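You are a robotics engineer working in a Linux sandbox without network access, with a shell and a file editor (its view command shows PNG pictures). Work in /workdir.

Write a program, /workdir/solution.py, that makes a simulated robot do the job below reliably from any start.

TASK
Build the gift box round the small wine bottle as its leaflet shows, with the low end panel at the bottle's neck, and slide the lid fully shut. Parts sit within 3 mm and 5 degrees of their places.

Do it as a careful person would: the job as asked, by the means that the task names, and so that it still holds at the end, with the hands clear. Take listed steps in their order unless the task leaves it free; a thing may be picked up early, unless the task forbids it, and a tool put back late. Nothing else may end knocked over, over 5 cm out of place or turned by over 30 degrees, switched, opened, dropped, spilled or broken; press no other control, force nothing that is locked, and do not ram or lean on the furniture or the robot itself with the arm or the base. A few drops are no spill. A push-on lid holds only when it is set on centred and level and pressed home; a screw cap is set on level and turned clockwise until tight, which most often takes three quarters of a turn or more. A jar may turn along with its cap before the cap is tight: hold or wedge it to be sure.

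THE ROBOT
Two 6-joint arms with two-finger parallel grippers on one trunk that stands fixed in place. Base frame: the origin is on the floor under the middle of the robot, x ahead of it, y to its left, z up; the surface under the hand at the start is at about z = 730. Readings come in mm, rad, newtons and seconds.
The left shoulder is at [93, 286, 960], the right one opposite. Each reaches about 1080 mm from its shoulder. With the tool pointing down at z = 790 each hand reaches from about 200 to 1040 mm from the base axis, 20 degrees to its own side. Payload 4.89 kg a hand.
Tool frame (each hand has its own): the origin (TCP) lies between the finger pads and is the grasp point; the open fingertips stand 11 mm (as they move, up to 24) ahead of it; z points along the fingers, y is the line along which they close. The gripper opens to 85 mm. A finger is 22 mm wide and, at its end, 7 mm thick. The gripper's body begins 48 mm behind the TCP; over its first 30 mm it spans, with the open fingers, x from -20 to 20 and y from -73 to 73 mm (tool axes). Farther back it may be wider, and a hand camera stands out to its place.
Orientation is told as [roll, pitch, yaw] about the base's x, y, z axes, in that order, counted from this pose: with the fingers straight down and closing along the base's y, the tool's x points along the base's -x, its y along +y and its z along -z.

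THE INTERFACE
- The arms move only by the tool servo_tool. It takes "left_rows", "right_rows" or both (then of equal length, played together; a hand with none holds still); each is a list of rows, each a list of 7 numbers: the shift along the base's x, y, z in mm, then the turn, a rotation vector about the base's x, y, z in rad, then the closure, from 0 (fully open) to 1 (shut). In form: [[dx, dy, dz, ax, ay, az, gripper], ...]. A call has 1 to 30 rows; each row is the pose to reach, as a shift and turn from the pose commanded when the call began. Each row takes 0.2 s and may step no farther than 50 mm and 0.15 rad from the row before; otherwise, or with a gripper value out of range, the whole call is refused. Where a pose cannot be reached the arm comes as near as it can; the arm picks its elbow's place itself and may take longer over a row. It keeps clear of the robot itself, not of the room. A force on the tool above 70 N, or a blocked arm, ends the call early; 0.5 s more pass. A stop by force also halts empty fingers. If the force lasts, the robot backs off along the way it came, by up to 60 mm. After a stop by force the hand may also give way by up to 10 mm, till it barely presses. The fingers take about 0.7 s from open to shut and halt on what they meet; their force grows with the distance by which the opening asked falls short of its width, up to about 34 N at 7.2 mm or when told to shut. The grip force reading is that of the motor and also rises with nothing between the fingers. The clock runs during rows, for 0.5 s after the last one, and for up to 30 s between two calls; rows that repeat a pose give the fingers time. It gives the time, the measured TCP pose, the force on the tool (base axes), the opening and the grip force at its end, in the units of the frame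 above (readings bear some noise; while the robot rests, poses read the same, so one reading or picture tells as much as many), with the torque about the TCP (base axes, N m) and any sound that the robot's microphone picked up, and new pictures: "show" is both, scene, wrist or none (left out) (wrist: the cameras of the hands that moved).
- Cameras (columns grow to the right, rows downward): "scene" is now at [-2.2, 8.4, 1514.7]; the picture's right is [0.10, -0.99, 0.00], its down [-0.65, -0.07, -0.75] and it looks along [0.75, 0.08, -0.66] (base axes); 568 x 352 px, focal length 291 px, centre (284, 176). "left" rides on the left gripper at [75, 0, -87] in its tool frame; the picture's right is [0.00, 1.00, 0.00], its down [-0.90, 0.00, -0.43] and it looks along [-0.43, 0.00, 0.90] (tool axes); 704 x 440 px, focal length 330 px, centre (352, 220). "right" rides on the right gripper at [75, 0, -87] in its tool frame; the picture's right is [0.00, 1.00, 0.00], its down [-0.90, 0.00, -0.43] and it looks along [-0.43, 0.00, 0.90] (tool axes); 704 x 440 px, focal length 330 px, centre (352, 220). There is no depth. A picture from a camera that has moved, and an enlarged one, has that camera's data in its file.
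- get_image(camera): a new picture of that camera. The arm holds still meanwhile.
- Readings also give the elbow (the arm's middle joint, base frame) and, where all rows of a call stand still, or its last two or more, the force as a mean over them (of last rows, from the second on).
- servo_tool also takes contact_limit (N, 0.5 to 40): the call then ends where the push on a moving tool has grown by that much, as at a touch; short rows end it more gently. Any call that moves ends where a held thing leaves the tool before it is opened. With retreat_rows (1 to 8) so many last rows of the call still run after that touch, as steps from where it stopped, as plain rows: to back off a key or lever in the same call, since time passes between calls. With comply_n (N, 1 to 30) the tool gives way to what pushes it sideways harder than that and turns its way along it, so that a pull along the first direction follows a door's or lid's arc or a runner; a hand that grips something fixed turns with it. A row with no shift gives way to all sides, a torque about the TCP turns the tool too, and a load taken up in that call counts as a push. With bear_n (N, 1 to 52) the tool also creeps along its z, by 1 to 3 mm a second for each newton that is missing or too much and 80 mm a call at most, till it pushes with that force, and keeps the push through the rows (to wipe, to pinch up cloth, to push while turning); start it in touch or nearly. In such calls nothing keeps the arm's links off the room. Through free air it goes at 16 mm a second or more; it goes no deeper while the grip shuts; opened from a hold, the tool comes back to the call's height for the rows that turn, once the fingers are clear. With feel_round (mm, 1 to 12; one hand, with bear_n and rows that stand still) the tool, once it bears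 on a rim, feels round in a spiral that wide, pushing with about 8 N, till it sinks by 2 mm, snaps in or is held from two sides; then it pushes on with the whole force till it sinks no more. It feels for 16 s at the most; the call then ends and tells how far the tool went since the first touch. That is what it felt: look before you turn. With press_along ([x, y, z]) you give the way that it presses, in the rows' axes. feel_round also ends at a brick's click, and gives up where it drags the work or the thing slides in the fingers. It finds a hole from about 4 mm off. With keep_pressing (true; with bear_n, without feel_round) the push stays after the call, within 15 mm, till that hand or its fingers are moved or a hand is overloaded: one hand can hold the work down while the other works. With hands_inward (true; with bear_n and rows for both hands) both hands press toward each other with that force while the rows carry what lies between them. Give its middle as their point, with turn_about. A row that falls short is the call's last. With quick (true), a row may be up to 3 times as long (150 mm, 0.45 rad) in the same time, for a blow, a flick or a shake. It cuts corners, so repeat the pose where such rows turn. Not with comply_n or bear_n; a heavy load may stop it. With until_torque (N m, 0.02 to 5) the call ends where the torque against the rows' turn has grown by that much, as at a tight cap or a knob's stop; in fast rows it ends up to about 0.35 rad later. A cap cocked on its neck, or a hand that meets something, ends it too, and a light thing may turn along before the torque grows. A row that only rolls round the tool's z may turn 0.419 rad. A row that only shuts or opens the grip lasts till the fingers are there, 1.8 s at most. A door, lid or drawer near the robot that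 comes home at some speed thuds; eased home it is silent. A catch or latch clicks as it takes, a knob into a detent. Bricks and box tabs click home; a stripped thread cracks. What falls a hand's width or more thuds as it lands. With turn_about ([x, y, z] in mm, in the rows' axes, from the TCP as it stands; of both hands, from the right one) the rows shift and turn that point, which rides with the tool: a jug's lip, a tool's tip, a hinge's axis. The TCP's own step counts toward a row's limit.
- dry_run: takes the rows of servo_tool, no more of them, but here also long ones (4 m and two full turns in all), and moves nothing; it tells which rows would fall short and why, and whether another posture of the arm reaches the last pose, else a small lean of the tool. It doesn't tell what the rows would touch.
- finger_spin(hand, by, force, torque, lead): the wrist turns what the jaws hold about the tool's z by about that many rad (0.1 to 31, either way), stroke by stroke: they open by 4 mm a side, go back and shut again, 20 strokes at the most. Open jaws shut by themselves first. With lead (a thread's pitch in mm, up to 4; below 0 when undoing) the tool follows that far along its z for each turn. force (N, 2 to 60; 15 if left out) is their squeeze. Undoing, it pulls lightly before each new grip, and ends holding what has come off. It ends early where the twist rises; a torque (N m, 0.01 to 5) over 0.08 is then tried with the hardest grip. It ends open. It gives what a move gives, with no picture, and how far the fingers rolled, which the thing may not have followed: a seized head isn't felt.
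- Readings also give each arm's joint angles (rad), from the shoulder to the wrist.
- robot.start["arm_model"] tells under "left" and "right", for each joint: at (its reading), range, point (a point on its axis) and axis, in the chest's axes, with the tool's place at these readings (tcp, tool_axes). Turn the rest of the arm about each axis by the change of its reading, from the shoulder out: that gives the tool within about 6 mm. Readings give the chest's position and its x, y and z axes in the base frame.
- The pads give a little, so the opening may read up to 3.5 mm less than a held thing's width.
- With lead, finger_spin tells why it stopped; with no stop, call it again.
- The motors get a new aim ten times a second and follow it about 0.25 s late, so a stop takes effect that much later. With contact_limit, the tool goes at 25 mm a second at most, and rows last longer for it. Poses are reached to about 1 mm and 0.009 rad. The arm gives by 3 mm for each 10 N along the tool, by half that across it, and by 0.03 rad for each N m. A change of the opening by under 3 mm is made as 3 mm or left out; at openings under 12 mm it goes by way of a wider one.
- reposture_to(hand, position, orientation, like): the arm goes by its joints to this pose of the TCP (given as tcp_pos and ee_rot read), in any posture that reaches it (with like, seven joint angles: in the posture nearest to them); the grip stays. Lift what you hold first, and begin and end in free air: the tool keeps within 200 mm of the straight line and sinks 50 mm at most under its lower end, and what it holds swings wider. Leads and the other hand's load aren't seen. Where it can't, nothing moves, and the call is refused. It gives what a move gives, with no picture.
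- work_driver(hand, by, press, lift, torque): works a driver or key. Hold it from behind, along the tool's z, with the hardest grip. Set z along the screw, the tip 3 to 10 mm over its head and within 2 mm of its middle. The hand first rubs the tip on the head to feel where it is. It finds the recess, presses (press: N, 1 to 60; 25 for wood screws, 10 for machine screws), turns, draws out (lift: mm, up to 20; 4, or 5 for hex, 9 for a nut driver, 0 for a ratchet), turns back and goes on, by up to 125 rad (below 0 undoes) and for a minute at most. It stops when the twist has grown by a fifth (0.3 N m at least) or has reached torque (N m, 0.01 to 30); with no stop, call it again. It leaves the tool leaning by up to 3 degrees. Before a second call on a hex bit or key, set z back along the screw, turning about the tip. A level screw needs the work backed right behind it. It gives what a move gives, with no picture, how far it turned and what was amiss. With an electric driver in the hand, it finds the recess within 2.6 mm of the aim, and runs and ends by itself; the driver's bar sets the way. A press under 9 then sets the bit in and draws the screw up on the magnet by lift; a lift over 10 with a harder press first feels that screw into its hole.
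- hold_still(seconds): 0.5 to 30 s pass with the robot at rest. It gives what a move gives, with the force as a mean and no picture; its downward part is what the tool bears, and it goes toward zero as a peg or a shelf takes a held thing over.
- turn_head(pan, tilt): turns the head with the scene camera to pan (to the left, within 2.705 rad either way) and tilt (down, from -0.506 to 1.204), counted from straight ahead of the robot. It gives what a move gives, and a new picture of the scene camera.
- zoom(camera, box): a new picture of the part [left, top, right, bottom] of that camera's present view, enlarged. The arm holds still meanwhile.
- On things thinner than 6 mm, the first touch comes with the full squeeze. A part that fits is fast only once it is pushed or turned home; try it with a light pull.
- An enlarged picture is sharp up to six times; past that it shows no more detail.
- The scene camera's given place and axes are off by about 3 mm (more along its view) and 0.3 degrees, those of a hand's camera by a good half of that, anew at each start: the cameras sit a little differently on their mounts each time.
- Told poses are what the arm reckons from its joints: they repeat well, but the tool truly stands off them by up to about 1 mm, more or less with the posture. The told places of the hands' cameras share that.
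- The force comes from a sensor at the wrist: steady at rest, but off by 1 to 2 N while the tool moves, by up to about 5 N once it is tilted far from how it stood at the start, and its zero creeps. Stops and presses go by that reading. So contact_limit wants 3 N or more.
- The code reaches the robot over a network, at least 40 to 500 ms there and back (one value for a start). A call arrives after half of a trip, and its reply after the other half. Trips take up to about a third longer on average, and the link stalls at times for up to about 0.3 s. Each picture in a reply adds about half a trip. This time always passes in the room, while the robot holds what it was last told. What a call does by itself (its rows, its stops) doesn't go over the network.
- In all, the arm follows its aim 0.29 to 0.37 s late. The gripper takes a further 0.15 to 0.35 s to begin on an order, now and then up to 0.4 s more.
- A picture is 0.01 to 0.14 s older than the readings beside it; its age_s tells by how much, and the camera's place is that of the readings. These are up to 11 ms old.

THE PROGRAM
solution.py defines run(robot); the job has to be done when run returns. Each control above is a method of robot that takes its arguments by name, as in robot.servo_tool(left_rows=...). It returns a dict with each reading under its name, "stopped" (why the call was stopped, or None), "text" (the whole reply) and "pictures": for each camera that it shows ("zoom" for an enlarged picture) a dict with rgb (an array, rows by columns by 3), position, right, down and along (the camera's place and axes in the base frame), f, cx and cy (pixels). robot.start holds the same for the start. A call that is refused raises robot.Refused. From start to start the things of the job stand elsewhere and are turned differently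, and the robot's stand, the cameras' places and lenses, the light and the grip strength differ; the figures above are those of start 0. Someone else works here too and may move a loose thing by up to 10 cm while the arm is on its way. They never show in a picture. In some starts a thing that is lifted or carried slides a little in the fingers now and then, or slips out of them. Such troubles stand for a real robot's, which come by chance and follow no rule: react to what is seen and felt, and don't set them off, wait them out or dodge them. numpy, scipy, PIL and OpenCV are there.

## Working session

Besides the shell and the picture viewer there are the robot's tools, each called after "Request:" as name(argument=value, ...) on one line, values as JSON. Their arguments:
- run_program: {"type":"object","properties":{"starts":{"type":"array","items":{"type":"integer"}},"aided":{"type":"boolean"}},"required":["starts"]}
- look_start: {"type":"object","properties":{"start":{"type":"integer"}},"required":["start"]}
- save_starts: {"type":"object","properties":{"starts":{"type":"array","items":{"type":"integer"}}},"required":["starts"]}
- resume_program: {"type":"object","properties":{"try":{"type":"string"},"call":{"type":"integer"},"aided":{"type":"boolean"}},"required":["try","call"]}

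Start 0 reads:
t: 0.0
left_tcp_pos: [636.7, 423.4, 981.7]
left_ee_rot: [0.0, 0.002, 0.0]
left_ft_force: [0.0, 0.0, 0.0]
left_wrist_torque: [0.0, 0.0, 0.0]
left_opening: 85.3
left_finger_force: 0.1
left_joint angles: [-0.241, 0.236, 0.0, 1.726, 1.96, 1.571, -0.241]
left_elbow: [158.0, 436.9, 1373.0]
right_tcp_pos: [617.3, -202.9, 1088.1]
right_ee_rot: [0.0, 0.0, 0.0]
right_ft_force: [0.0, 0.0, 0.0]
right_wrist_torque: [0.0, 0.0, 0.0]
right_opening: 85.3
right_finger_force: 0.1
right_joint angles: [0.145, 0.222, 0.0, 1.464, 1.686, 1.571, 0.145]
right_elbow: [151.2, -399.9, 1375.0]
chest position: [-0.0, 0.0, 960.1]
chest axes: [[1.0, 0.0, 0.0], [0.0, 1.0, 0.0], [0.0, 0.0, 1.0]]
head pan, tilt: [0.099, 0.717]
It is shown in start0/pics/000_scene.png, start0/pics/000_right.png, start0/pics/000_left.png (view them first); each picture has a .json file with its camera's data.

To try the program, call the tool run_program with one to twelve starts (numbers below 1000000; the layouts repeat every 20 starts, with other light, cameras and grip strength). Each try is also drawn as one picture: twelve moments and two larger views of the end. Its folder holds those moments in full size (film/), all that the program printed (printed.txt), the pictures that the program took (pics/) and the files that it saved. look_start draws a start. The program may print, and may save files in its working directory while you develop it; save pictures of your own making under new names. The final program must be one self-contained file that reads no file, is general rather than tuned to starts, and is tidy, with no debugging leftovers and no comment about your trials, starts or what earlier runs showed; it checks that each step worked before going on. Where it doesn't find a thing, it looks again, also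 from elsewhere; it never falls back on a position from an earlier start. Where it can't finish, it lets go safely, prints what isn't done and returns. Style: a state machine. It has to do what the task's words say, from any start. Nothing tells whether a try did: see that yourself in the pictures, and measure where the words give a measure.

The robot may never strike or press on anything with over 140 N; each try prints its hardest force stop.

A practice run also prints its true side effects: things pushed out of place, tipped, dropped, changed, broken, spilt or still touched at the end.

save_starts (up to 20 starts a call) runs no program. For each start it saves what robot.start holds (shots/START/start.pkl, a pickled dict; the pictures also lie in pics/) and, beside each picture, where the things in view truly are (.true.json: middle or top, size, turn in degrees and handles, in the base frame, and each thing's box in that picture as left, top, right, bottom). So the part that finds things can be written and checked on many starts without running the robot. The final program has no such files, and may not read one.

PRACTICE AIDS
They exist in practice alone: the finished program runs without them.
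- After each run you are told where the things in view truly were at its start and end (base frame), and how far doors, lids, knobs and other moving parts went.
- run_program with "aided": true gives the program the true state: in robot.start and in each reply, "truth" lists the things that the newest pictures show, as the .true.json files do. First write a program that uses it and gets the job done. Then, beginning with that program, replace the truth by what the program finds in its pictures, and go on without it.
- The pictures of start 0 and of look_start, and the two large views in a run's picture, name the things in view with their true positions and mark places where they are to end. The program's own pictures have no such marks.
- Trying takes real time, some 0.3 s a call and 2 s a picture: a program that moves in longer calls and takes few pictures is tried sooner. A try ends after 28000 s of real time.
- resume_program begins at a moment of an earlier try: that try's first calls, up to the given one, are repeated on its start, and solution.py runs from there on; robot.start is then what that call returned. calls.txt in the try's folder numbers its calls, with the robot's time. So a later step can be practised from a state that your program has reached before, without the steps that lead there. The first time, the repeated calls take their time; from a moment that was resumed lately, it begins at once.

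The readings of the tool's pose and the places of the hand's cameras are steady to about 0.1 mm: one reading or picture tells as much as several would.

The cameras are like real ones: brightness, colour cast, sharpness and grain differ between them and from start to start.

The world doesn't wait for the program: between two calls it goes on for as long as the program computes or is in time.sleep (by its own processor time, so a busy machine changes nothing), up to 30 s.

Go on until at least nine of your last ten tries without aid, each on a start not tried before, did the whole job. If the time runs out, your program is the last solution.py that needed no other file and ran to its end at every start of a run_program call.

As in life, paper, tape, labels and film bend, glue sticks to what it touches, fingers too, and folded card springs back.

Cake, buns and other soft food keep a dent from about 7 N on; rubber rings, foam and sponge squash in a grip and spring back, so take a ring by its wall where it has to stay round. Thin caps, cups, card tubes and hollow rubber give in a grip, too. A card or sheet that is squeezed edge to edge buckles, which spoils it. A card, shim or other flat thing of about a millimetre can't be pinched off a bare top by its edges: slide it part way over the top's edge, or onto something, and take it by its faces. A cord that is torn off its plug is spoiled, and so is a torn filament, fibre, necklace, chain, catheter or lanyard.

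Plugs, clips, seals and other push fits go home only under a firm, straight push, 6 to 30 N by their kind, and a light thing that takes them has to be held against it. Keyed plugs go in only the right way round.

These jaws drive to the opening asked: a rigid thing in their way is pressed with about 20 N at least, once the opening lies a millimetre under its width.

```bash
cd /workdir; ls -laR . | head -50; cat start0/pics/*.json; nproc; python3 -V; free -g
```

```text
.:
total 16
drwxr-xr-x  4 agent agent 4096 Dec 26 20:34 .
drwxr-xr-x 22 root  root  4096 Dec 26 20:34 ..
drwxr-xr-x  2 agent agent 4096 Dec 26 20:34 pics
drwxr-xr-x  3 agent agent 4096 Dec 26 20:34 start0

./pics:
total 8
drwxr-xr-x 2 agent agent 4096 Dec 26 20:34 .
drwxr-xr-x 4 agent agent 4096 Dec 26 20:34 ..

./start0:
total 12
drwxr-xr-x 3 agent agent 4096 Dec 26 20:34 .
drwxr-xr-x 4 agent agent 4096 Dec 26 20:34 ..
drwxr-xr-x 2 agent agent 4096 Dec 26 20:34 pics

./start0/pics:
total 1112
drwxr-xr-x 2 agent agent   4096 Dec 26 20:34 .
drwxr-xr-x 3 agent agent   4096 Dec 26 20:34 ..
-rw-r--r-- 1 agent agent    194 Jan  1  1970 000_left.json
-rw-r--r-- 1 agent agent 370868 Jan  1  1970 000_left.png
-rw-r--r-- 1 agent agent    194 Jan  1  1970 000_right.json
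-rw-r--r-- 1 agent agent 410838 Jan  1  1970 000_right.png
-rw-r--r-- 1 agent agent    191 Jan  1  1970 000_scene.json
-rw-r--r-- 1 agent agent 328963 Jan  1  1970 000_scene.png
{"position": [561.5, 422.9, 1068.9], "right": [0.0005, 1.0, 0.0001], "down": [0.9034, -0.0004, 0.4288], "along": [0.4288, -0.0002, -0.9034], "f": 329.7, "cx": 352.0, "cy": 220.0, "age_s": 0.104}{"position": [541.1, -202.6, 1175.3], "right": [-0.0011, 1.0, 0.0009], "down": [0.9025, 0.0006, 0.4308], "along": [0.4308, 0.0013, -0.9025], "f": 329.7, "cx": 352.0, "cy": 220.0, "age_s": 0.099}{"position": [-2.2, 8.4, 1514.7], "right": [0.0998, -0.995, 0.0], "down": [-0.6536, -0.0655, -0.754], "along": [0.7502, 0.0752, -0.6569], "f": 291.1, "cx": 284.0, "cy": 176.0, "age_s": 0.089}2
Python 3.13.15
               total        used        free      shared  buff/cache   available
Mem:               3           0           3           0           0           3
Swap:              0           0           0
```

View /workdir/start0/pics/000_scene.png

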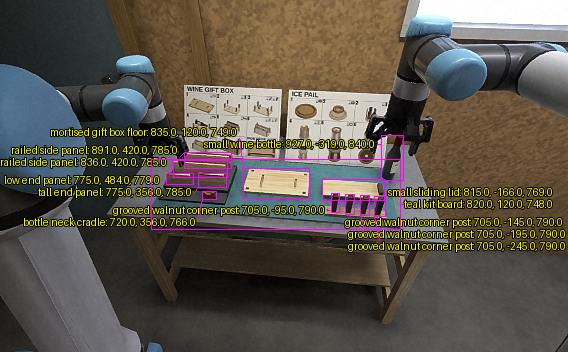

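View /workdir/start0/pics/000_right.png

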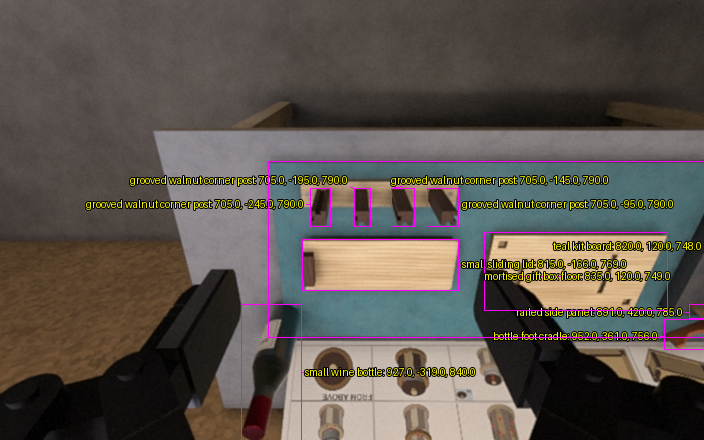

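View /workdir/start0/pics/000_left.png

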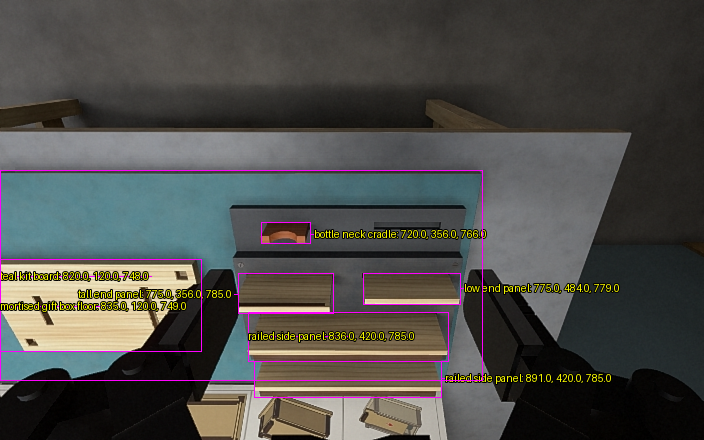

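Request:
save_starts(starts=[0,1,2,3,4,5,6,7,8,9,10,11,12,13,14,15,16,17,18,19])

```text
shots/0: start.pkl, pics/000_scene.true.json, pics/000_right.true.json, pics/000_left.true.json
shots/1: start.pkl, pics/000_scene.true.json, pics/000_right.true.json, pics/000_left.true.json
shots/2: start.pkl, pics/000_scene.true.json, pics/000_right.true.json, pics/000_left.true.json
shots/3: start.pkl, pics/000_scene.true.json, pics/000_right.true.json, pics/000_left.true.json
shots/4: start.pkl, pics/000_scene.true.json, pics/000_right.true.json, pics/000_left.true.json
shots/5: start.pkl, pics/000_scene.true.json, pics/000_right.true.json, pics/000_left.true.json
shots/6: start.pkl, pics/000_scene.true.json, pics/000_right.true.json, pics/000_left.true.json
shots/7: start.pkl, pics/000_scene.true.json, pics/000_right.true.json, pics/000_left.true.json
shots/8: start.pkl, pics/000_scene.true.json, pics/000_right.true.json, pics/000_left.true.json
shots/9: start.pkl, pics/000_scene.true.json, pics/000_right.true.json, pics/000_left.true.json
shots/10: start.pkl, pics/000_scene.true.json, pics/000_right.true.json, pics/000_left.true.json
shots/11: start.pkl, pics/000_scene.true.json, pics/000_right.true.json, pics/000_left.true.json
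shots/12: start.pkl, pics/000_scene.true.json, pics/000_right.true.json, pics/000_left.true.json
shots/13: start.pkl, pics/000_scene.true.json, pics/000_right.true.json, pics/000_left.true.json
shots/14: start.pkl, pics/000_scene.true.json, pics/000_right.true.json, pics/000_left.true.json
shots/15: start.pkl, pics/000_scene.true.json, pics/000_right.true.json, pics/000_left.true.json
shots/16: start.pkl, pics/000_scene.true.json, pics/000_right.true.json, pics/000_left.true.json
shots/17: start.pkl, pics/000_scene.true.json, pics/000_right.true.json, pics/000_left.true.json
shots/18: start.pkl, pics/000_scene.true.json, pics/000_right.true.json, pics/000_left.true.json
shots/19: start.pkl, pics/000_scene.true.json, pics/000_right.true.json, pics/000_left.true.json
```

Request:
look_start(start=1)

```text
t: 0.0
left_tcp_pos: [688.6, 388.7, 989.1]
left_ee_rot: [0.0, 0.0, 0.0]
left_ft_force: [0.0, 0.0, 0.0]
left_wrist_torque: [0.0, 0.0, 0.0]
left_opening: 85.3
left_finger_force: 0.1
left_joint angles: [-0.166, 0.347, 0.0, 1.557, 1.906, 1.571, -0.166]
left_elbow: [204.1, 437.0, 1360.1]
right_tcp_pos: [596.2, -82.3, 1035.6]
right_ee_rot: [-0.002, 0.002, 0.0]
right_ft_force: [0.0, 0.0, 0.0]
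right_wrist_torque: [0.0, 0.0, 0.0]
right_opening: 85.3
right_finger_force: 0.2
right_joint angles: [0.349, 0.328, 0.0, 1.459, 1.785, 1.571, 0.349]
right_elbow: [187.1, -366.0, 1361.9]
chest position: [-0.1, 0.1, 959.8]
chest axes: [[1.0, 0.0, 0.0], [0.0, 1.0, 0.0], [0.0, 0.0, 1.0]]
head pan, tilt: [0.122, 0.771]
pictures: runs/002_start1/pics/000_scene.png, runs/002_start1/pics/000_right.png, runs/002_start1/pics/000_left.png
```

```bash
cd /workdir; cat shots/0/pics/000_scene.true.json; echo; python3 -c "
import pickle
d=pickle.load(open('shots/0/start.pkl','rb'))
for k,v in d.items():
    if k=='pictures':
        for c,p in v.items(): print(c,{a:(b if a!='rgb' else b.shape) for a,b in p.items()})
    else: print(k,v)
"; ls shots/0/pics
```

```text
{"time_s": 0.0, "things": [{"name": "grooved walnut corner post", "centre": [705.0, -95.0, 790.0], "size": [18.0, 18.0, 83.0], "yaw": 0.0, "tilt": 0, "foot_top_z": [748.0, 832.0], "box": [331, 193, 339, 212]}, {"name": "grooved walnut corner post", "centre": [705.0, -145.0, 790.0], "size": [18.0, 18.0, 83.0], "yaw": -90.0, "tilt": 0, "foot_top_z": [748.0, 832.0], "box": [345, 194, 354, 214]}, {"name": "grooved walnut corner post", "centre": [705.0, -195.0, 790.0], "size": [18.0, 18.0, 83.0], "yaw": -90.0, "tilt": 0, "foot_top_z": [748.0, 832.0], "box": [360, 195, 369, 215]}, {"name": "grooved walnut corner post", "centre": [705.0, -245.0, 790.0], "size": [18.0, 18.0, 83.0], "yaw": -180.0, "tilt": 0, "foot_top_z": [748.0, 832.0], "box": [374, 196, 385, 216]}, {"name": "railed side panel", "centre": [836.0, 420.0, 785.0], "size": [206.0, 16.0, 76.0], "yaw": -90.0, "tilt": 1, "foot_top_z": [747.0, 823.0], "box": [173, 160, 227, 177]}, {"name": "railed side panel", "centre": [891.0, 420.0, 785.0], "size": [206.0, 16.0, 76.0],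 "yaw": -90.0, "tilt": 1, "foot_top_z": [747.0, 823.0], "box": [184, 152, 231, 168]}, {"name": "tall end panel", "centre": [775.0, 356.0, 785.0], "size": [94.0, 8.0, 76.0], "yaw": -90.0, "tilt": 0, "foot_top_z": [747.0, 823.0], "box": [198, 173, 226, 187]}, {"name": "low end panel", "centre": [775.0, 484.0, 779.0], "size": [94.0, 6.0, 64.0], "yaw": -90.0, "tilt": 0, "foot_top_z": [747.0, 811.0], "box": [166, 173, 193, 184]}, {"name": "bottle neck cradle", "centre": [720.0, 356.0, 766.0], "size": [44.0, 8.0, 37.0], "yaw": -90.0, "tilt": 0, "foot_top_z": [747.0, 784.0], "box": [202, 191, 216, 199]}, {"name": "bottle foot cradle", "centre": [952.0, 361.0, 756.0], "size": [70.0, 8.0, 27.0], "yaw": 122.0, "tilt": 0, "foot_top_z": [742.0, 769.0]}, {"name": "small wine bottle", "centre": [927.0, -319.0, 840.0], "size": [52.0, 52.0, 196.0], "yaw": -20.0, "tilt": 0, "foot_top_z": [742.0, 938.0], "box": [381, 135, 403, 180]}, {"name": "small sliding lid", "centre": [815.0, -166.0, 769.0], "size": [222.0, 85.0, 22.0], "yaw": -90.0, "tilt": 0, "foot_top_z": [758.0, 780.0], "box": [322, 179, 384, 200]}, {"name": "teal kit board", "centre": [820.0, 120.0, 748.0], "size": [880.0, 310.0, 37.0], "yaw": -90.0, "tilt": 0, "foot_top_z": [730.0, 767.0], "box": [151, 159, 400, 229]}, {"name": "mortised gift box floor", "centre": [835.0, 120.0, 749.0], "size": [246.0, 134.0, 14.0], "yaw": -90.0, "tilt": 0, "foot_top_z": [742.0, 756.0], "box": [243, 168, 309, 198]}]}
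stopped None
text t: 0.0
left_tcp_pos: [636.7, 423.4, 981.7]
left_ee_rot: [0.0, 0.002, 0.0]
left_ft_force: [0.0, 0.0, 0.0]
left_wrist_torque: [0.0, 0.0, 0.0]
left_opening: 85.3
left_finger_force: 0.1
left_joint angles: [-0.241, 0.236, 0.0, 1.726, 1.96, 1.571, -0.241]
left_elbow: [158.0, 436.9, 1373.0]
right_tcp_pos: [617.3, -202.9, 1088.1]
right_ee_rot: [0.0, 0.0, 0.0]
right_ft_force: [0.0, 0.0, 0.0]
right_wrist_torque: [0.0, 0.0, 0.0]
right_opening: 85.3
right_finger_force: 0.1
right_joint angles: [0.145, 0.222, 0.0, 1.464, 1.686, 1.571, 0.145]
right_elbow: [151.2, -399.9, 1375.0]
chest position: [-0.0, 0.0, 960.1]
chest axes: [[1.0, 0.0, 0.0], [0.0, 1.0, 0.0], [0.0, 0.0, 1.0]]
head pan, tilt: [0.099, 0.717]
t 0.0
left_tcp_pos [636.7, 423.4, 981.7]
left_ee_rot [0.0, 0.002, 0.0]
left_ft_force [0.0, 0.0, 0.0]
left_wrist_torque [0.0, 0.0, 0.0]
left_opening 85.3
left_finger_force 0.1
left_joint angles [-0.241, 0.236, 0.0, 1.726, 1.96, 1.571, -0.241]
left_elbow [158.0, 436.9, 1373.0]
right_tcp_pos [617.3, -202.9, 1088.1]
right_ee_rot [0.0, 0.0, 0.0]
right_ft_force [0.0, 0.0, 0.0]
right_wrist_torque [0.0, 0.0, 0.0]
right_opening 85.3
right_finger_force 0.1
right_joint angles [0.145, 0.222, 0.0, 1.464, 1.686, 1.571, 0.145]
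right_elbow [151.2, -399.9, 1375.0]
chest position [-0.0, 0.0, 960.1]
chest axes [[1.0, 0.0, 0.0], [0.0, 1.0, 0.0], [0.0, 0.0, 1.0]]
head pan, tilt [0.099, 0.717]
scene {'position': array([  -2.2,    8.4, 1514.7]), 'right': array([ 0.0998, -0.995 ,  0.    ]), 'down': array([-0.6536, -0.0655, -0.754 ]), 'along': array([ 0.7502,  0.0752, -0.6569]), 'f': 291.1, 'cx': 284.0, 'cy': 176.0, 'age_s': 0.089, 'rgb': (352, 568, 3)}
right {'position': array([ 541.1, -202.6, 1175.3]), 'right': array([-1.1e-03,  1.0e+00,  9.0e-04]), 'down': array([9.025e-01, 6.000e-04, 4.308e-01]), 'along': array([ 0.4308,  0.0013, -0.9025]), 'f': 329.7, 'cx': 352.0, 'cy': 220.0, 'age_s': 0.099, 'rgb': (440, 704, 3)}
left {'position': array([ 561.5,  422.9, 1068.9]), 'right': array([5.e-04, 1.e+00, 1.e-04]), 'down': array([ 9.034e-01, -4.000e-04,  4.288e-01]), 'along': array([ 4.288e-01, -2.000e-04, -9.034e-01]), 'f': 329.7, 'cx': 352.0, 'cy': 220.0, 'age_s': 0.104, 'rgb': (440, 704, 3)}
arm_model {'left': {'at': [-0.24051, 0.23492, 0.0, 1.72683, 1.96018, 1.57097, -0.24103], 'range': [[-2.96706, 2.96706], [-1.65806, 1.95477], [0.0, 0.0], [0.03491, 2.86234], [-1.15192, 4.76475], [-2.96706, 2.96706], [-3.05433, 3.05433]], 'point': [[60.0, 420.0, 0.0], [92.9, 286.0, 0.0], [92.9, 286.0, 0.0], [157.7, 436.8, 413.3], [509.7, 523.1, 264.0], [540.0, 399.7, 264.0], [637.0, 423.5, 163.8]], 'axis': [[0.0, 0.0, -1.0], [-0.2382, 0.9712, 0.0], [0.0, 0.0, 0.0], [-0.2382, 0.9712, 0.0], [0.2382, -0.9712, 0.0], [0.9712, 0.2382, -0.0015], [0.0015, 0.0002, 1.0]], 'slides': [False, False, False, False, False, False, False], 'tcp': [636.8, 423.5, 21.8], 'tool_axes': [[-1.0, 0.0006, 0.0015], [0.0006, 1.0, -0.0002], [-0.0015, -0.0002, -1.0]]}, 'right': {'at': [0.14539, 0.22113, 0.0, 1.46398, 1.68564, 1.57027, 0.14486], 'range':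 [[-2.96706, 2.96706], [-1.65806, 1.95477], [0.0, 0.0], [0.03491, 2.86234], [-1.15192, 4.76475], [-2.96706, 2.96706], [-3.05433, 3.05433]], 'point': [[60.0, -420.0, 0.0], [40.0, -283.5, 0.0], [40.0, -283.5, 0.0], [151.2, -399.6, 414.7], [536.5, -343.1, 369.9], [518.1, -217.5, 369.9], [617.1, -202.9, 270.0]], 'axis': [[0.0, 0.0, 1.0], [-0.1449, 0.9894, 0.0], [0.0, 0.0, 0.0], [-0.1449, 0.9894, 0.0], [0.1449, -0.9894, 0.0], [-0.9894, -0.1449, -0.0006], [0.0005, 0.0006, -1.0]], 'slides': [False, False, False, False, False, False, False], 'tcp': [617.2, -202.8, 127.9], 'tool_axes': [[-1.0, -0.0005, -0.0005], [-0.0005, 1.0, 0.0006], [0.0005, 0.0006, -1.0]]}}
000_left.json
000_left.png
000_left.true.json
000_right.json
000_right.png
000_right.true.json
000_scene.json
000_scene.png
000_scene.true.json
```

View /workdir/runs/002_start1/pics/000_scene.png

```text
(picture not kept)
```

```bash
cd /workdir; cat > tab.py <<'E'
import json,pickle
for s in range(20):
    th={}
    for c in ['scene','left','right']:
        for t in json.load(open(f'shots/{s}/pics/000_{c}.true.json'))['things']:
            th[(t['name'],tuple(t['centre']))]=t
    d=pickle.load(open(f'shots/{s}/start.pkl','rb'))
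    print('---',s,d['left_tcp_pos'],d['right_tcp_pos'],d['head pan, tilt'],d['pictures']['scene']['position'],d['pictures']['scene']['f'],d['pictures']['left']['f'],d['pictures']['right']['f'], d['chest position'])
    for k in sorted(th):
        t=th[k]
        print('   ',t['name'][:26].ljust(26),t['centre'],t['size'],t['yaw'],t['tilt'],t['foot_top_z'],[ (a,b) for a,b in t.items() if a not in ('name','centre','size','yaw','tilt','foot_top_z','box')])
E
python3 tab.py > tab.txt; head -100 tab.txt
```

```text
--- 0 [636.7, 423.4, 981.7] [617.3, -202.9, 1088.1] [0.099, 0.717] [  -2.2    8.4 1514.7] 291.1 329.7 329.7 [-0.0, 0.0, 960.1]
    bottle foot cradle         [952.0, 361.0, 756.0] [70.0, 8.0, 27.0] 122.0 0 [742.0, 769.0] []
    bottle neck cradle         [720.0, 356.0, 766.0] [44.0, 8.0, 37.0] -90.0 0 [747.0, 784.0] []
    grooved walnut corner post [705.0, -245.0, 790.0] [18.0, 18.0, 83.0] -180.0 0 [748.0, 832.0] []
    grooved walnut corner post [705.0, -195.0, 790.0] [18.0, 18.0, 83.0] -90.0 0 [748.0, 832.0] []
    grooved walnut corner post [705.0, -145.0, 790.0] [18.0, 18.0, 83.0] -90.0 0 [748.0, 832.0] []
    grooved walnut corner post [705.0, -95.0, 790.0] [18.0, 18.0, 83.0] 0.0 0 [748.0, 832.0] []
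    low end panel              [775.0, 484.0, 779.0] [94.0, 6.0, 64.0] -90.0 0 [747.0, 811.0] []
    mortised gift box floor    [835.0, 120.0, 749.0] [246.0, 134.0, 14.0] -90.0 0 [742.0, 756.0] []
    railed side panel          [836.0, 420.0, 785.0] [206.0, 16.0, 76.0] -90.0 1 [747.0, 823.0] []
    railed side panel          [891.0, 420.0, 785.0] [206.0, 16.0, 76.0] -90.0 1 [747.0, 823.0] []
    small sliding lid          [815.0, -166.0, 769.0] [222.0, 85.0, 22.0] -90.0 0 [758.0, 780.0] []
    small wine bottle          [927.0, -319.0, 840.0] [52.0, 52.0, 196.0] -20.0 0 [742.0, 938.0] []
    tall end panel             [775.0, 356.0, 785.0] [94.0, 8.0, 76.0] -90.0 0 [747.0, 823.0] []
    teal kit board             [820.0, 120.0, 748.0] [880.0, 310.0, 37.0] -90.0 0 [730.0, 767.0] []
--- 1 [688.6, 388.7, 989.1] [596.2, -82.3, 1035.6] [0.122, 0.771] [  -4.7   10.  1510.2] 240.4 329.7 329.7 [-0.1, 0.1, 959.8]
    bottle foot cradle         [548.0, 511.0, 744.0] [70.0, 8.0, 27.0] 97.0 0 [730.0, 757.0] []
    bottle neck cradle         [620.0, 356.0, 766.0] [44.0, 8.0, 37.0] -90.0 0 [747.0, 784.0] []
    gift box leaflet           [989.0, 345.0, 863.0] [420.0, 193.0, 265.0] -90.0 0 [730.0, 995.0] []
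    grooved walnut corner post [605.0, -245.0, 790.0] [18.0, 18.0, 83.0] -180.0 0 [748.0, 832.0] []
    grooved walnut corner post [605.0, -195.0, 790.0] [18.0, 18.0, 83.0] -90.0 0 [748.0, 832.0] []
    grooved walnut corner post [605.0, -145.0, 790.0] [18.0, 18.0, 83.0] -90.0 0 [748.0, 832.0] []
    grooved walnut corner post [605.0, -95.0, 790.0] [18.0, 18.0, 83.0] 0.0 0 [748.0, 832.0] []
    ice pail leaflet           [989.0, -105.0, 863.0] [420.0, 193.0, 265.0] -90.0 0 [730.0, 995.0] []
    low end panel              [675.0, 484.0, 779.0] [94.0, 6.0, 64.0] -90.0 0 [747.0, 811.0] []
    mortised gift box floor    [735.0, 120.0, 749.0] [246.0, 134.0, 14.0] -90.0 0 [742.0, 756.0] []
    railed side panel          [736.0, 420.0, 785.0] [206.0, 16.0, 76.0] -90.0 1 [747.0, 823.0] []
    railed side panel          [791.0, 420.0, 785.0] [206.0, 16.0, 76.0] -90.0 1 [747.0, 823.0] []
    small sliding lid          [715.0, -166.0, 769.0] [222.0, 85.0, 22.0] -90.0 0 [758.0, 780.0] []
    small wine bottle          [808.0, -300.0, 840.0] [52.0, 52.0, 196.0] 78.0 0 [742.0, 938.0] []
    tall end panel             [675.0, 356.0, 785.0] [94.0, 8.0, 76.0] -90.0 0 [747.0, 823.0] []
    teal kit board             [720.0, 120.0, 748.0] [880.0, 310.0, 37.0] -90.0 0 [730.0, 767.0] []
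--- 2 [566.9, 377.2, 1005.3] [549.5, -111.1, 985.8] [-0.007, 0.84] [-7.3000e+00 -5.0000e-01  1.5046e+03] 238.6 329.7 329.7 [0.0, -0.1, 960.0]
    bottle foot cradle         [538.0, 462.0, 756.0] [70.0, 8.0, 27.0] -80.0 0 [742.0, 769.0] []
    bottle neck cradle         [570.0, 306.0, 766.0] [44.0, 8.0, 37.0] -90.0 0 [747.0, 784.0] []
    gift box leaflet           [939.0, 295.0, 863.0] [420.0, 193.0, 265.0] -90.0 0 [730.0, 995.0] []
    grooved walnut corner post [555.0, -295.0, 790.0] [18.0, 18.0, 83.0] -180.0 0 [748.0, 832.0] []
    grooved walnut corner post [555.0, -245.0, 790.0] [18.0, 18.0, 83.0] -90.0 0 [748.0, 832.0] []
    grooved walnut corner post [555.0, -195.0, 790.0] [18.0, 18.0, 83.0] -90.0 0 [748.0, 832.0] []
    grooved walnut corner post [555.0, -145.0, 790.0] [18.0, 18.0, 83.0] 0.0 0 [748.0, 832.0] []
    ice pail leaflet           [939.0, -155.0, 863.0] [420.0, 193.0, 265.0] -90.0 0 [730.0, 995.0] []
    low end panel              [625.0, 434.0, 779.0] [94.0, 6.0, 64.0] -90.0 0 [747.0, 811.0] []
    mortised gift box floor    [685.0, 70.0, 749.0] [246.0, 134.0, 14.0] -90.0 0 [742.0, 756.0] []
    railed side panel          [686.0, 370.0, 785.0] [206.0, 16.0, 76.0] -90.0 1 [747.0, 823.0] []
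    railed side panel          [741.0, 370.0, 785.0] [206.0, 16.0, 76.0] -90.0 1 [747.0, 823.0] []
    small sliding lid          [665.0, -216.0, 769.0] [222.0, 85.0, 22.0] -90.0 0 [758.0, 780.0] []
    small wine bottle          [711.0, -505.0, 756.0] [52.0, 52.0, 196.0] -177.0 90 [726.0, 785.0] []
    tall end panel             [625.0, 306.0, 785.0] [94.0, 8.0, 76.0] -90.0 0 [747.0, 823.0] []
    teal kit board             [670.0, 70.0, 748.0] [880.0, 310.0, 37.0] -90.0 0 [730.0, 767.0] []
--- 3 [661.0, 332.4, 1028.0] [595.8, -201.8, 1012.5] [0.089, 0.777] [  -4.6    7.3 1509.7] 246.9 329.7 329.7 [-0.0, 0.0, 960.2]
    bottle foot cradle         [568.0, 161.0, 756.0] [70.0, 8.0, 27.0] -30.0 0 [742.0, 769.0] []
    bottle neck cradle         [620.0, 356.0, 766.0] [44.0, 8.0, 37.0] -90.0 0 [747.0, 784.0] []
    gift box leaflet           [989.0, 345.0, 863.0] [420.0, 193.0, 265.0] -90.0 0 [730.0, 995.0] []
    grooved walnut corner post [605.0, -245.0, 790.0] [18.0, 18.0, 83.0] -180.0 0 [748.0, 832.0] []
    grooved walnut corner post [605.0, -195.0, 790.0] [18.0, 18.0, 83.0] -90.0 0 [748.0, 832.0] []
    grooved walnut corner post [605.0, -145.0, 790.0] [18.0, 18.0, 83.0] -90.0 0 [748.0, 832.0] []
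    grooved walnut corner post [605.0, -95.0, 790.0] [18.0, 18.0, 83.0] 0.0 0 [748.0, 832.0] []
    ice pail leaflet           [989.0, -105.0, 863.0] [420.0, 193.0, 265.0] -90.0 0 [730.0, 995.0] []
    low end panel              [675.0, 484.0, 779.0] [94.0, 6.0, 64.0] -90.0 0 [747.0, 811.0] []
    mortised gift box floor    [735.0, 120.0, 749.0] [246.0, 134.0, 14.0] -90.0 0 [742.0, 756.0] []
    railed side panel          [736.0, 420.0, 785.0] [206.0, 16.0, 76.0] -90.0 1 [747.0, 823.0] []
    railed side panel          [791.0, 420.0, 785.0] [206.0, 16.0, 76.0] -90.0 1 [747.0, 823.0] []
    small sliding lid          [715.0, -166.0, 769.0] [222.0, 85.0, 22.0] -90.0 0 [758.0, 780.0] []
    small wine bottle          [804.0, -204.0, 840.0] [52.0, 52.0, 196.0] -6.0 0 [742.0, 938.0] []
    tall end panel             [675.0, 356.0, 785.0] [94.0, 8.0, 76.0] -90.0 0 [747.0, 823.0] []
    teal kit board             [720.0, 120.0, 748.0] [880.0, 310.0, 37.0] -90.0 0 [730.0, 767.0] []
--- 4 [552.6, 245.1, 1015.9] [519.0, -288.0, 1054.5] [-0.003, 0.745] [-2.9000e+00 -3.0000e-01  1.5123e+03] 215.9 329.7 329.7 [0.1, 0.1, 959.9]
    bottle foot cradle         [629.0, 113.0, 756.0] [70.0, 8.0, 27.0] -58.0 0 [742.0, 769.0] []
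    bottle neck cradle         [670.0, 256.0, 766.0] [44.0, 8.0, 37.0] -90.0 0 [747.0, 784.0] []
    grooved walnut corner post [655.0, -345.0, 790.0] [18.0, 18.0, 83.0] -180.0 0 [748.0, 832.0] []
    grooved walnut corner post [655.0, -295.0, 790.0] [18.0, 18.0, 83.0] -90.0 0 [748.0, 832.0] []
    grooved walnut corner post [655.0, -245.0, 790.0] [18.0, 18.0, 83.0] -90.0 0 [748.0, 832.0] []
    grooved walnut corner post [655.0, -195.0, 790.0] [18.0, 18.0, 83.0] 0.0 0 [748.0, 832.0] []
    low end panel              [725.0, 384.0, 779.0] [94.0, 6.0, 64.0] -90.0 0 [747.0, 811.0] []
    mortised gift box floor    [785.0, 20.0, 749.0] [246.0, 134.0, 14.0] -90.0 0 [742.0, 756.0] []
    railed side panel          [786.0, 320.0, 785.0] [206.0, 16.0, 76.0] -90.0 1 [747.0, 823.0] []
    railed side panel          [841.0, 320.0, 785.0] [206.0, 16.0, 76.0] -90.0 1 [747.0, 823.0] []
    small sliding lid          [765.0, -266.0, 769.0] [222.0, 85.0, 22.0] -90.0 0 [758.0, 780.0] []
    small wine bottle          [860.0, -361.0, 840.0] [52.0, 52.0, 196.0] 89.0 0 [742.0, 938.0] []
    tall end panel             [725.0, 256.0, 785.0] [94.0, 8.0, 76.0] -90.0 0 [747.0, 823.0] []
    teal kit board             [770.0, 20.0, 748.0] [880.0, 310.0, 37.0] -90.0 0 [730.0, 767.0] []
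--- 5 [688.9, 293.1, 1010.9] [581.1, -226.1, 1057.1] [-0.143, 0.911] [ -11.8  -10.7 1499.2] 219.9 329.7 329.7 [0.0, -0.1, 959.8]
    bottle foot cradle         [495.0, 433.0, 734.0] [70.0, 8.0, 27.0] 78.0 90 [730.0, 738.0] []
    bottle neck cradle         [570.0, 256.0, 766.0] [44.0, 8.0, 37.0] -90.0 0 [747.0, 784.0] []
    gift box leaflet           [939.0, 245.0, 863.0] [420.0, 193.0, 265.0] -90.0 0 [730.0, 995.0] []
    grooved walnut corner post [555.0, -345.0, 790.0] [18.0, 18.0, 83.0] -180.0 0 [748.0, 832.0] []
    grooved walnut corner post [555.0, -295.0, 790.0] [18.0, 18.0, 83.0] -90.0 0 [748.0, 832.0] []
    grooved walnut corner post [555.0, -245.0, 790.0] [18.0, 18.0, 83.0] -90.0 0 [748.0, 832.0] []
    grooved walnut corner post [555.0, -195.0, 790.0] [18.0, 18.0, 83.0] 0.0 0 [748.0, 832.0] []
    ice pail leaflet           [939.0, -205.0, 863.0] [420.0, 193.0, 265.0] -90.0 0 [730.0, 995.0] []
    low end panel              [625.0, 384.0, 779.0] [94.0, 6.0, 64.0] -90.0 0 [747.0, 811.0] []
    mortised gift box floor    [685.0, 20.0, 749.0] [246.0, 134.0, 14.0] -90.0 0 [742.0, 756.0] []
    railed side panel          [686.0, 320.0, 785.0] [206.0, 16.0, 76.0] -90.0 1 [747.0, 823.0] []
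    railed side panel          [741.0, 320.0, 785.0] [206.0, 16.0, 76.0] -90.0 1 [747.0, 823.0] []
    small sliding lid          [665.0, -266.0, 769.0] [222.0, 85.0, 22.0] -90.0 0 [758.0, 780.0] []
    small wine bottle          [682.0, -549.0, 756.0] [52.0, 52.0, 196.0] 0.0 90 [726.0, 786.0] []
    tall end panel             [625.0, 256.0, 785.0] [94.0, 8.0, 76.0] -90.0 0 [747.0, 823.0] []
    teal kit board             [670.0, 20.0, 748.0] [880.0, 310.0, 37.0] -90.0 0 [730.0, 767.0] []
--- 6 [566.0, 209.5, 997.4] [643.8, -368.6, 983.4] [0.021, 0.761] [  -3.7    1.7 1510.9] 259.8 329.7 329.7 [0.0, -0.1, 960.1]
    bottle foot cradle         [622.0, 377.0, 734.0] [70.0, 8.0, 27.0] 19.0 90 [730.0, 738.0] []
```

```bash
cd /workdir; grep -E "^---|foot cradle|wine bottle|box floor|leaflet" tab.txt | cut -c1-150; python3 - <<'E'
import json
# relative layout
for s in range(20):
    th={}
    for c in ['scene','left','right']:
        for t in json.load(open(f'shots/{s}/pics/000_{c}.true.json'))['things']:
            th[(t['name'],tuple(t['centre']))]=t
    f=[t for t in th.values() if 'floor' in t['name']][0]['centre']
    print(s,[(k[0][:3],k[1][0]-f[0],k[1][1]-f[1],th[k]['yaw']) for k in sorted(th) if not any(w in k[0] for w in ('foot','wine','leaflet','floor'))])
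E
```

```text
--- 0 [636.7, 423.4, 981.7] [617.3, -202.9, 1088.1] [0.099, 0.717] [  -2.2    8.4 1514.7] 291.1 329.7 329.7 [-0.0, 0.0, 960.1]
    bottle foot cradle         [952.0, 361.0, 756.0] [70.0, 8.0, 27.0] 122.0 0 [742.0, 769.0] []
    mortised gift box floor    [835.0, 120.0, 749.0] [246.0, 134.0, 14.0] -90.0 0 [742.0, 756.0] []
    small wine bottle          [927.0, -319.0, 840.0] [52.0, 52.0, 196.0] -20.0 0 [742.0, 938.0] []
--- 1 [688.6, 388.7, 989.1] [596.2, -82.3, 1035.6] [0.122, 0.771] [  -4.7   10.  1510.2] 240.4 329.7 329.7 [-0.1, 0.1, 959.8]
    bottle foot cradle         [548.0, 511.0, 744.0] [70.0, 8.0, 27.0] 97.0 0 [730.0, 757.0] []
    gift box leaflet           [989.0, 345.0, 863.0] [420.0, 193.0, 265.0] -90.0 0 [730.0, 995.0] []
    ice pail leaflet           [989.0, -105.0, 863.0] [420.0, 193.0, 265.0] -90.0 0 [730.0, 995.0] []
    mortised gift box floor    [735.0, 120.0, 749.0] [246.0, 134.0, 14.0] -90.0 0 [742.0, 756.0] []
    small wine bottle          [808.0, -300.0, 840.0] [52.0, 52.0, 196.0] 78.0 0 [742.0, 938.0] []
--- 2 [566.9, 377.2, 1005.3] [549.5, -111.1, 985.8] [-0.007, 0.84] [-7.3000e+00 -5.0000e-01  1.5046e+03] 238.6 329.7 329.7 [0.0, -0.1, 960.0]
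    bottle foot cradle         [538.0, 462.0, 756.0] [70.0, 8.0, 27.0] -80.0 0 [742.0, 769.0] []
    gift box leaflet           [939.0, 295.0, 863.0] [420.0, 193.0, 265.0] -90.0 0 [730.0, 995.0] []
    ice pail leaflet           [939.0, -155.0, 863.0] [420.0, 193.0, 265.0] -90.0 0 [730.0, 995.0] []
    mortised gift box floor    [685.0, 70.0, 749.0] [246.0, 134.0, 14.0] -90.0 0 [742.0, 756.0] []
    small wine bottle          [711.0, -505.0, 756.0] [52.0, 52.0, 196.0] -177.0 90 [726.0, 785.0] []
--- 3 [661.0, 332.4, 1028.0] [595.8, -201.8, 1012.5] [0.089, 0.777] [  -4.6    7.3 1509.7] 246.9 329.7 329.7 [-0.0, 0.0, 960.2]
    bottle foot cradle         [568.0, 161.0, 756.0] [70.0, 8.0, 27.0] -30.0 0 [742.0, 769.0] []
    gift box leaflet           [989.0, 345.0, 863.0] [420.0, 193.0, 265.0] -90.0 0 [730.0, 995.0] []
    ice pail leaflet           [989.0, -105.0, 863.0] [420.0, 193.0, 265.0] -90.0 0 [730.0, 995.0] []
    mortised gift box floor    [735.0, 120.0, 749.0] [246.0, 134.0, 14.0] -90.0 0 [742.0, 756.0] []
    small wine bottle          [804.0, -204.0, 840.0] [52.0, 52.0, 196.0] -6.0 0 [742.0, 938.0] []
--- 4 [552.6, 245.1, 1015.9] [519.0, -288.0, 1054.5] [-0.003, 0.745] [-2.9000e+00 -3.0000e-01  1.5123e+03] 215.9 329.7 329.7 [0.1, 0.1, 959.9]
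    bottle foot cradle         [629.0, 113.0, 756.0] [70.0, 8.0, 27.0] -58.0 0 [742.0, 769.0] []
    mortised gift box floor    [785.0, 20.0, 749.0] [246.0, 134.0, 14.0] -90.0 0 [742.0, 756.0] []
    small wine bottle          [860.0, -361.0, 840.0] [52.0, 52.0, 196.0] 89.0 0 [742.0, 938.0] []
--- 5 [688.9, 293.1, 1010.9] [581.1, -226.1, 1057.1] [-0.143, 0.911] [ -11.8  -10.7 1499.2] 219.9 329.7 329.7 [0.0, -0.1, 959.8]
    bottle foot cradle         [495.0, 433.0, 734.0] [70.0, 8.0, 27.0] 78.0 90 [730.0, 738.0] []
    gift box leaflet           [939.0, 245.0, 863.0] [420.0, 193.0, 265.0] -90.0 0 [730.0, 995.0] []
    ice pail leaflet           [939.0, -205.0, 863.0] [420.0, 193.0, 265.0] -90.0 0 [730.0, 995.0] []
    mortised gift box floor    [685.0, 20.0, 749.0] [246.0, 134.0, 14.0] -90.0 0 [742.0, 756.0] []
    small wine bottle          [682.0, -549.0, 756.0] [52.0, 52.0, 196.0] 0.0 90 [726.0, 786.0] []
--- 6 [566.0, 209.5, 997.4] [643.8, -368.6, 983.4] [0.021, 0.761] [  -3.7    1.7 1510.9] 259.8 329.7 329.7 [0.0, -0.1, 960.1]
    bottle foot cradle         [622.0, 377.0, 734.0] [70.0, 8.0, 27.0] 19.0 90 [730.0, 738.0] []
    ice pail leaflet           [1039.0, -305.0, 863.0] [420.0, 193.0, 265.0] -90.0 0 [730.0, 995.0] []
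    mortised gift box floor    [785.0, -80.0, 749.0] [246.0, 134.0, 14.0] -90.0 0 [742.0, 756.0] []
    small wine bottle          [877.0, -497.0, 840.0] [52.0, 52.0, 196.0] -54.0 0 [742.0, 938.0] []
--- 7 [610.2, 272.9, 1072.3] [573.3, -191.4, 1075.1] [0.065, 0.728] [  -2.3    5.4 1513.8] 268.3 329.7 329.7 [-0.1, -0.1, 960.0]
    bottle foot cradle         [996.0, 333.0, 756.0] [70.0, 8.0, 27.0] -104.0 0 [742.0, 769.0] []
    small wine bottle          [993.0, -322.0, 840.0] [52.0, 52.0, 196.0] -164.0 0 [742.0, 938.0] []
--- 8 [583.5, 245.7, 1072.3] [589.3, -166.8, 1055.8] [0.03, 0.721] [  -2.     2.4 1514.4] 233.6 329.7 329.7 [-0.0, -0.1, 960.0]
    bottle foot cradle         [621.0, 230.0, 756.0] [70.0, 8.0, 27.0] -111.0 0 [742.0, 769.0] []
    mortised gift box floor    [785.0, 70.0, 749.0] [246.0, 134.0, 14.0] -90.0 0 [742.0, 756.0] []
    small wine bottle          [878.0, -346.0, 840.0] [52.0, 52.0, 196.0] -146.0 0 [742.0, 938.0] []
--- 9 [653.5, 185.6, 1043.6] [696.3, -389.3, 1034.5] [0.037, 0.782] [  -4.6    3.  1509.3] 226.4 329.7 329.7 [-0.3, -0.0, 959.9]
    bottle foot cradle         [642.0, 177.0, 756.0] [70.0, 8.0, 27.0] -40.0 0 [742.0, 769.0] []
    gift box leaflet           [1039.0, 245.0, 863.0] [420.0, 193.0, 265.0] -90.0 0 [730.0, 995.0] []
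    ice pail leaflet           [1039.0, -205.0, 863.0] [420.0, 193.0, 265.0] -90.0 0 [730.0, 995.0] []
    mortised gift box floor    [785.0, 20.0, 749.0] [246.0, 134.0, 14.0] -90.0 0 [742.0, 756.0] []
    small wine bottle          [866.0, -411.0, 840.0] [52.0, 52.0, 196.0] 67.0 0 [742.0, 938.0] []
--- 10 [657.7, 357.8, 1076.3] [582.8, -249.3, 1029.3] [0.091, 0.735] [  -2.9    7.6 1513.2] 217.2 329.7 329.7 [-0.0, 0.0, 960.0]
    bottle foot cradle         [736.0, 369.0, 756.0] [70.0, 8.0, 27.0] 103.0 0 [742.0, 769.0] []
    small wine bottle          [980.0, -318.0, 840.0] [52.0, 52.0, 196.0] -179.0 0 [742.0, 938.0] []
--- 11 [588.5, 408.9, 1088.7] [542.2, -143.1, 1076.8] [0.058, 0.787] [  -4.9    4.7 1508.8] 276.2 329.7 329.7 [0.0, 0.2, 960.1]
    bottle foot cradle         [570.0, 545.0, 734.0] [70.0, 8.0, 27.0] 165.0 90 [730.0, 738.0] []
    gift box leaflet           [938.0, 315.0, 863.0] [420.0, 193.0, 265.0] -90.0 0 [730.0, 995.0] []
    mortised gift box floor    [685.0, 70.0, 749.0] [246.0, 134.0, 14.0] -90.0 0 [742.0, 756.0] []
    small wine bottle          [770.0, -367.0, 840.0] [52.0, 52.0, 196.0] -90.0 0 [742.0, 938.0] []
--- 12 [667.4, 303.1, 1053.1] [560.0, -196.3, 1070.3] [0.072, 0.716] [  -1.9    6.  1514.9] 289.9 329.7 329.7 [-0.0, -0.1, 960.0]
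    bottle foot cradle         [687.0, 450.0, 756.0] [70.0, 8.0, 27.0] -80.0 0 [742.0, 769.0] []
    mortised gift box floor    [835.0, 70.0, 749.0] [246.0, 134.0, 14.0] -90.0 0 [742.0, 756.0] []
    small wine bottle          [941.0, -294.0, 840.0] [52.0, 52.0, 196.0] 45.0 0 [742.0, 938.0] []
--- 13 [540.3, 148.7, 1025.8] [636.0, -327.5, 985.0] [0.019, 0.838] [  -7.2    1.6 1504.8] 222.3 329.7 329.7 [0.0, 0.1, 960.0]
    bottle foot cradle         [532.0, 102.0, 756.0] [70.0, 8.0, 27.0] 36.0 0 [742.0, 769.0] []
    gift box leaflet           [939.0, 195.0, 863.0] [420.0, 193.0, 265.0] -90.0 0 [730.0, 995.0] []
    ice pail leaflet           [939.0, -255.0, 863.0] [420.0, 193.0, 265.0] -90.0 0 [730.0, 995.0] []
    mortised gift box floor    [685.0, -30.0, 749.0] [246.0, 134.0, 14.0] -90.0 0 [742.0, 756.0] []
    small wine bottle          [776.0, -595.0, 756.0] [52.0, 52.0, 196.0] 179.0 90 [719.0, 792.0] []
--- 14 [691.2, 251.6, 1003.7] [681.6, -338.0, 1069.2] [-0.033, 0.761] [  -3.7   -2.8 1511.1] 280.4 329.7 329.7 [-0.1, 0.1, 959.9]
    bottle foot cradle         [597.0, 222.0, 744.0] [70.0, 8.0, 27.0] 84.0 0 [730.0, 757.0] []
    gift box leaflet           [1039.0, 145.0, 863.0] [420.0, 193.0, 265.0] -90.0 0 [730.0, 995.0] []
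    ice pail leaflet           [1039.0, -305.0, 863.0] [420.0, 193.0, 265.0] -90.0 0 [730.0, 995.0] []
    mortised gift box floor    [785.0, -80.0, 749.0] [246.0, 134.0, 14.0] -90.0 0 [742.0, 756.0] []
    small wine bottle          [880.0, -420.0, 840.0] [52.0, 52.0, 196.0] -5.0 0 [742.0, 938.0] []
--- 15 [582.3, 176.3, 1064.5] [502.2, -248.4, 1081.5] [-0.003, 0.812] [-5.9000e+00 -2.0000e-01  1.5069e+03] 209.8 329.7 329.7 [-0.0, -0.1, 959.9]
    bottle foot cradle         [793.0, 262.0, 756.0] [70.0, 8.0, 27.0] -73.0 0 [742.0, 769.0] []
    gift box leaflet           [939.0, 195.0, 863.0] [420.0, 193.0, 265.0] -90.0 0 [730.0, 995.0] []
    mortised gift box floor    [685.0, -30.0, 749.0] [246.0, 134.0, 14.0] -90.0 0 [742.0, 756.0] []
    small wine bottle          [754.0, -378.0, 840.0] [52.0, 52.0, 196.0] 95.0 0 [742.0, 938.0] []
--- 16 [627.3, 158.5, 1056.0] [606.6, -355.2, 984.8] [-0.033, 0.744] [  -2.9   -2.8 1512.5] 233.4 329.7 329.7 [-0.0, -0.1, 959.9]
    bottle foot cradle         [840.0, 68.0, 756.0] [70.0, 8.0, 27.0] 86.0 0 [742.0, 769.0] []
    gift box leaflet           [989.0, 145.0, 863.0] [420.0, 193.0, 265.0] -90.0 0 [730.0, 995.0] []
    ice pail leaflet           [989.0, -305.0, 863.0] [420.0, 193.0, 265.0] -90.0 0 [730.0, 995.0] []
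    mortised gift box floor    [735.0, -80.0, 749.0] [246.0, 134.0, 14.0] -90.0 0 [742.0, 756.0] []
    small wine bottle          [835.0, -459.0, 840.0] [52.0, 52.0, 196.0] -132.0 0 [742.0, 938.0] []
--- 17 [548.6, 115.7, 1010.4] [584.3, -362.8, 1065.5] [-0.099, 0.792] [  -5.4   -8.1 1508.5] 223.8 329.7 329.7 [0.0, -0.0, 960.1]
    bottle foot cradle         [658.0, 17.0, 756.0] [70.0, 8.0, 27.0] -163.0 0 [742.0, 769.0] []
    mortised gift box floor    [785.0, -30.0, 749.0] [246.0, 134.0, 14.0] -90.0 0 [742.0, 756.0] []
    small wine bottle          [852.0, -597.0, 756.0] [52.0, 52.0, 196.0] -179.0 90 [721.0, 791.0] []
--- 18 [544.4, 134.8, 1011.7] [590.0, -331.3, 1089.6] [-0.115, 0.813] [  -6.6   -9.2 1506.8] 244.8 329.7 329.7 [0.0, -0.1, 960.2]
    bottle foot cradle         [594.0, 94.0, 734.0] [70.0, 8.0, 27.0] 80.0 90 [730.0, 738.0] []
    mortised gift box floor    [785.0, -80.0, 749.0] [246.0, 134.0, 14.0] -90.0 0 [742.0, 756.0] []
    small wine bottle          [823.0, -657.0, 756.0] [52.0, 52.0, 196.0] 180.0 90 [726.0, 785.0] []
--- 19 [574.8, 260.1, 1079.8] [645.6, -318.1, 1025.1] [0.012, 0.782] [-4.6000e+00  1.0000e+00  1.5093e+03] 210.2 329.7 329.7 [0.2, 0.0, 959.9]
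    bottle foot cradle         [582.0, 336.0, 734.0] [70.0, 8.0, 27.0] 121.0 90 [730.0, 738.0] []
    ice pail leaflet           [1039.0, -255.0, 863.0] [420.0, 193.0, 265.0] -90.0 0 [730.0, 995.0] []
    mortised gift box floor    [785.0, -30.0, 749.0] [246.0, 134.0, 14.0] -90.0 0 [742.0, 756.0] []
    small wine bottle          [805.0, -609.0, 756.0] [52.0, 52.0, 196.0] 179.0 90 [719.0, 792.0] []
0 [('bot', -115.0, 236.0, -90.0), ('gro', -130.0, -365.0, -180.0), ('gro', -130.0, -315.0, -90.0), ('gro', -130.0, -265.0, -90.0), ('gro', -130.0, -215.0, 0.0), ('low', -60.0, 364.0, -90.0), ('rai', 1.0, 300.0, -90.0), ('rai', 56.0, 300.0, -90.0), ('sma', -20.0, -286.0, -90.0), ('tal', -60.0, 236.0, -90.0), ('tea', -15.0, 0.0, -90.0)]
1 [('bot', -115.0, 236.0, -90.0), ('gro', -130.0, -365.0, -180.0), ('gro', -130.0, -315.0, -90.0), ('gro', -130.0, -265.0, -90.0), ('gro', -130.0, -215.0, 0.0), ('low', -60.0, 364.0, -90.0), ('rai', 1.0, 300.0, -90.0), ('rai', 56.0, 300.0, -90.0), ('sma', -20.0, -286.0, -90.0), ('tal', -60.0, 236.0, -90.0), ('tea', -15.0, 0.0, -90.0)]
2 [('bot', -115.0, 236.0, -90.0), ('gro', -130.0, -365.0, -180.0), ('gro', -130.0, -315.0, -90.0), ('gro', -130.0, -265.0, -90.0), ('gro', -130.0, -215.0, 0.0), ('low', -60.0, 364.0, -90.0), ('rai', 1.0, 300.0, -90.0), ('rai', 56.0, 300.0, -90.0), ('sma', -20.0, -286.0, -90.0), ('tal', -60.0, 236.0, -90.0), ('tea', -15.0, 0.0, -90.0)]
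3 [('bot', -115.0, 236.0, -90.0), ('gro', -130.0, -365.0, -180.0), ('gro', -130.0, -315.0, -90.0), ('gro', -130.0, -265.0, -90.0), ('gro', -130.0, -215.0, 0.0), ('low', -60.0, 364.0, -90.0), ('rai', 1.0, 300.0, -90.0), ('rai', 56.0, 300.0, -90.0), ('sma', -20.0, -286.0, -90.0), ('tal', -60.0, 236.0, -90.0), ('tea', -15.0, 0.0, -90.0)]
4 [('bot', -115.0, 236.0, -90.0), ('gro', -130.0, -365.0, -180.0), ('gro', -130.0, -315.0, -90.0), ('gro', -130.0, -265.0, -90.0), ('gro', -130.0, -215.0, 0.0), ('low', -60.0, 364.0, -90.0), ('rai', 1.0, 300.0, -90.0), ('rai', 56.0, 300.0, -90.0), ('sma', -20.0, -286.0, -90.0), ('tal', -60.0, 236.0, -90.0), ('tea', -15.0, 0.0, -90.0)]
5 [('bot', -115.0, 236.0, -90.0), ('gro', -130.0, -365.0, -180.0), ('gro', -130.0, -315.0, -90.0), ('gro', -130.0, -265.0, -90.0), ('gro', -130.0, -215.0, 0.0), ('low', -60.0, 364.0, -90.0), ('rai', 1.0, 300.0, -90.0), ('rai', 56.0, 300.0, -90.0), ('sma', -20.0, -286.0, -90.0), ('tal', -60.0, 236.0, -90.0), ('tea', -15.0, 0.0, -90.0)]
6 [('bot', -115.0, 236.0, -90.0), ('gro', -130.0, -365.0, -180.0), ('gro', -130.0, -315.0, -90.0), ('gro', -130.0, -265.0, -90.0), ('gro', -130.0, -215.0, 0.0), ('low', -60.0, 364.0, -90.0), ('rai', 1.0, 300.0, -90.0), ('rai', 56.0, 300.0, -90.0), ('sma', -20.0, -286.0, -90.0), ('tal', -60.0, 236.0, -90.0), ('tea', -15.0, 0.0, -90.0)]Traceback (most recent call last):
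  File "<stdin>", line 8, in <module>
IndexError: list index out of range
```

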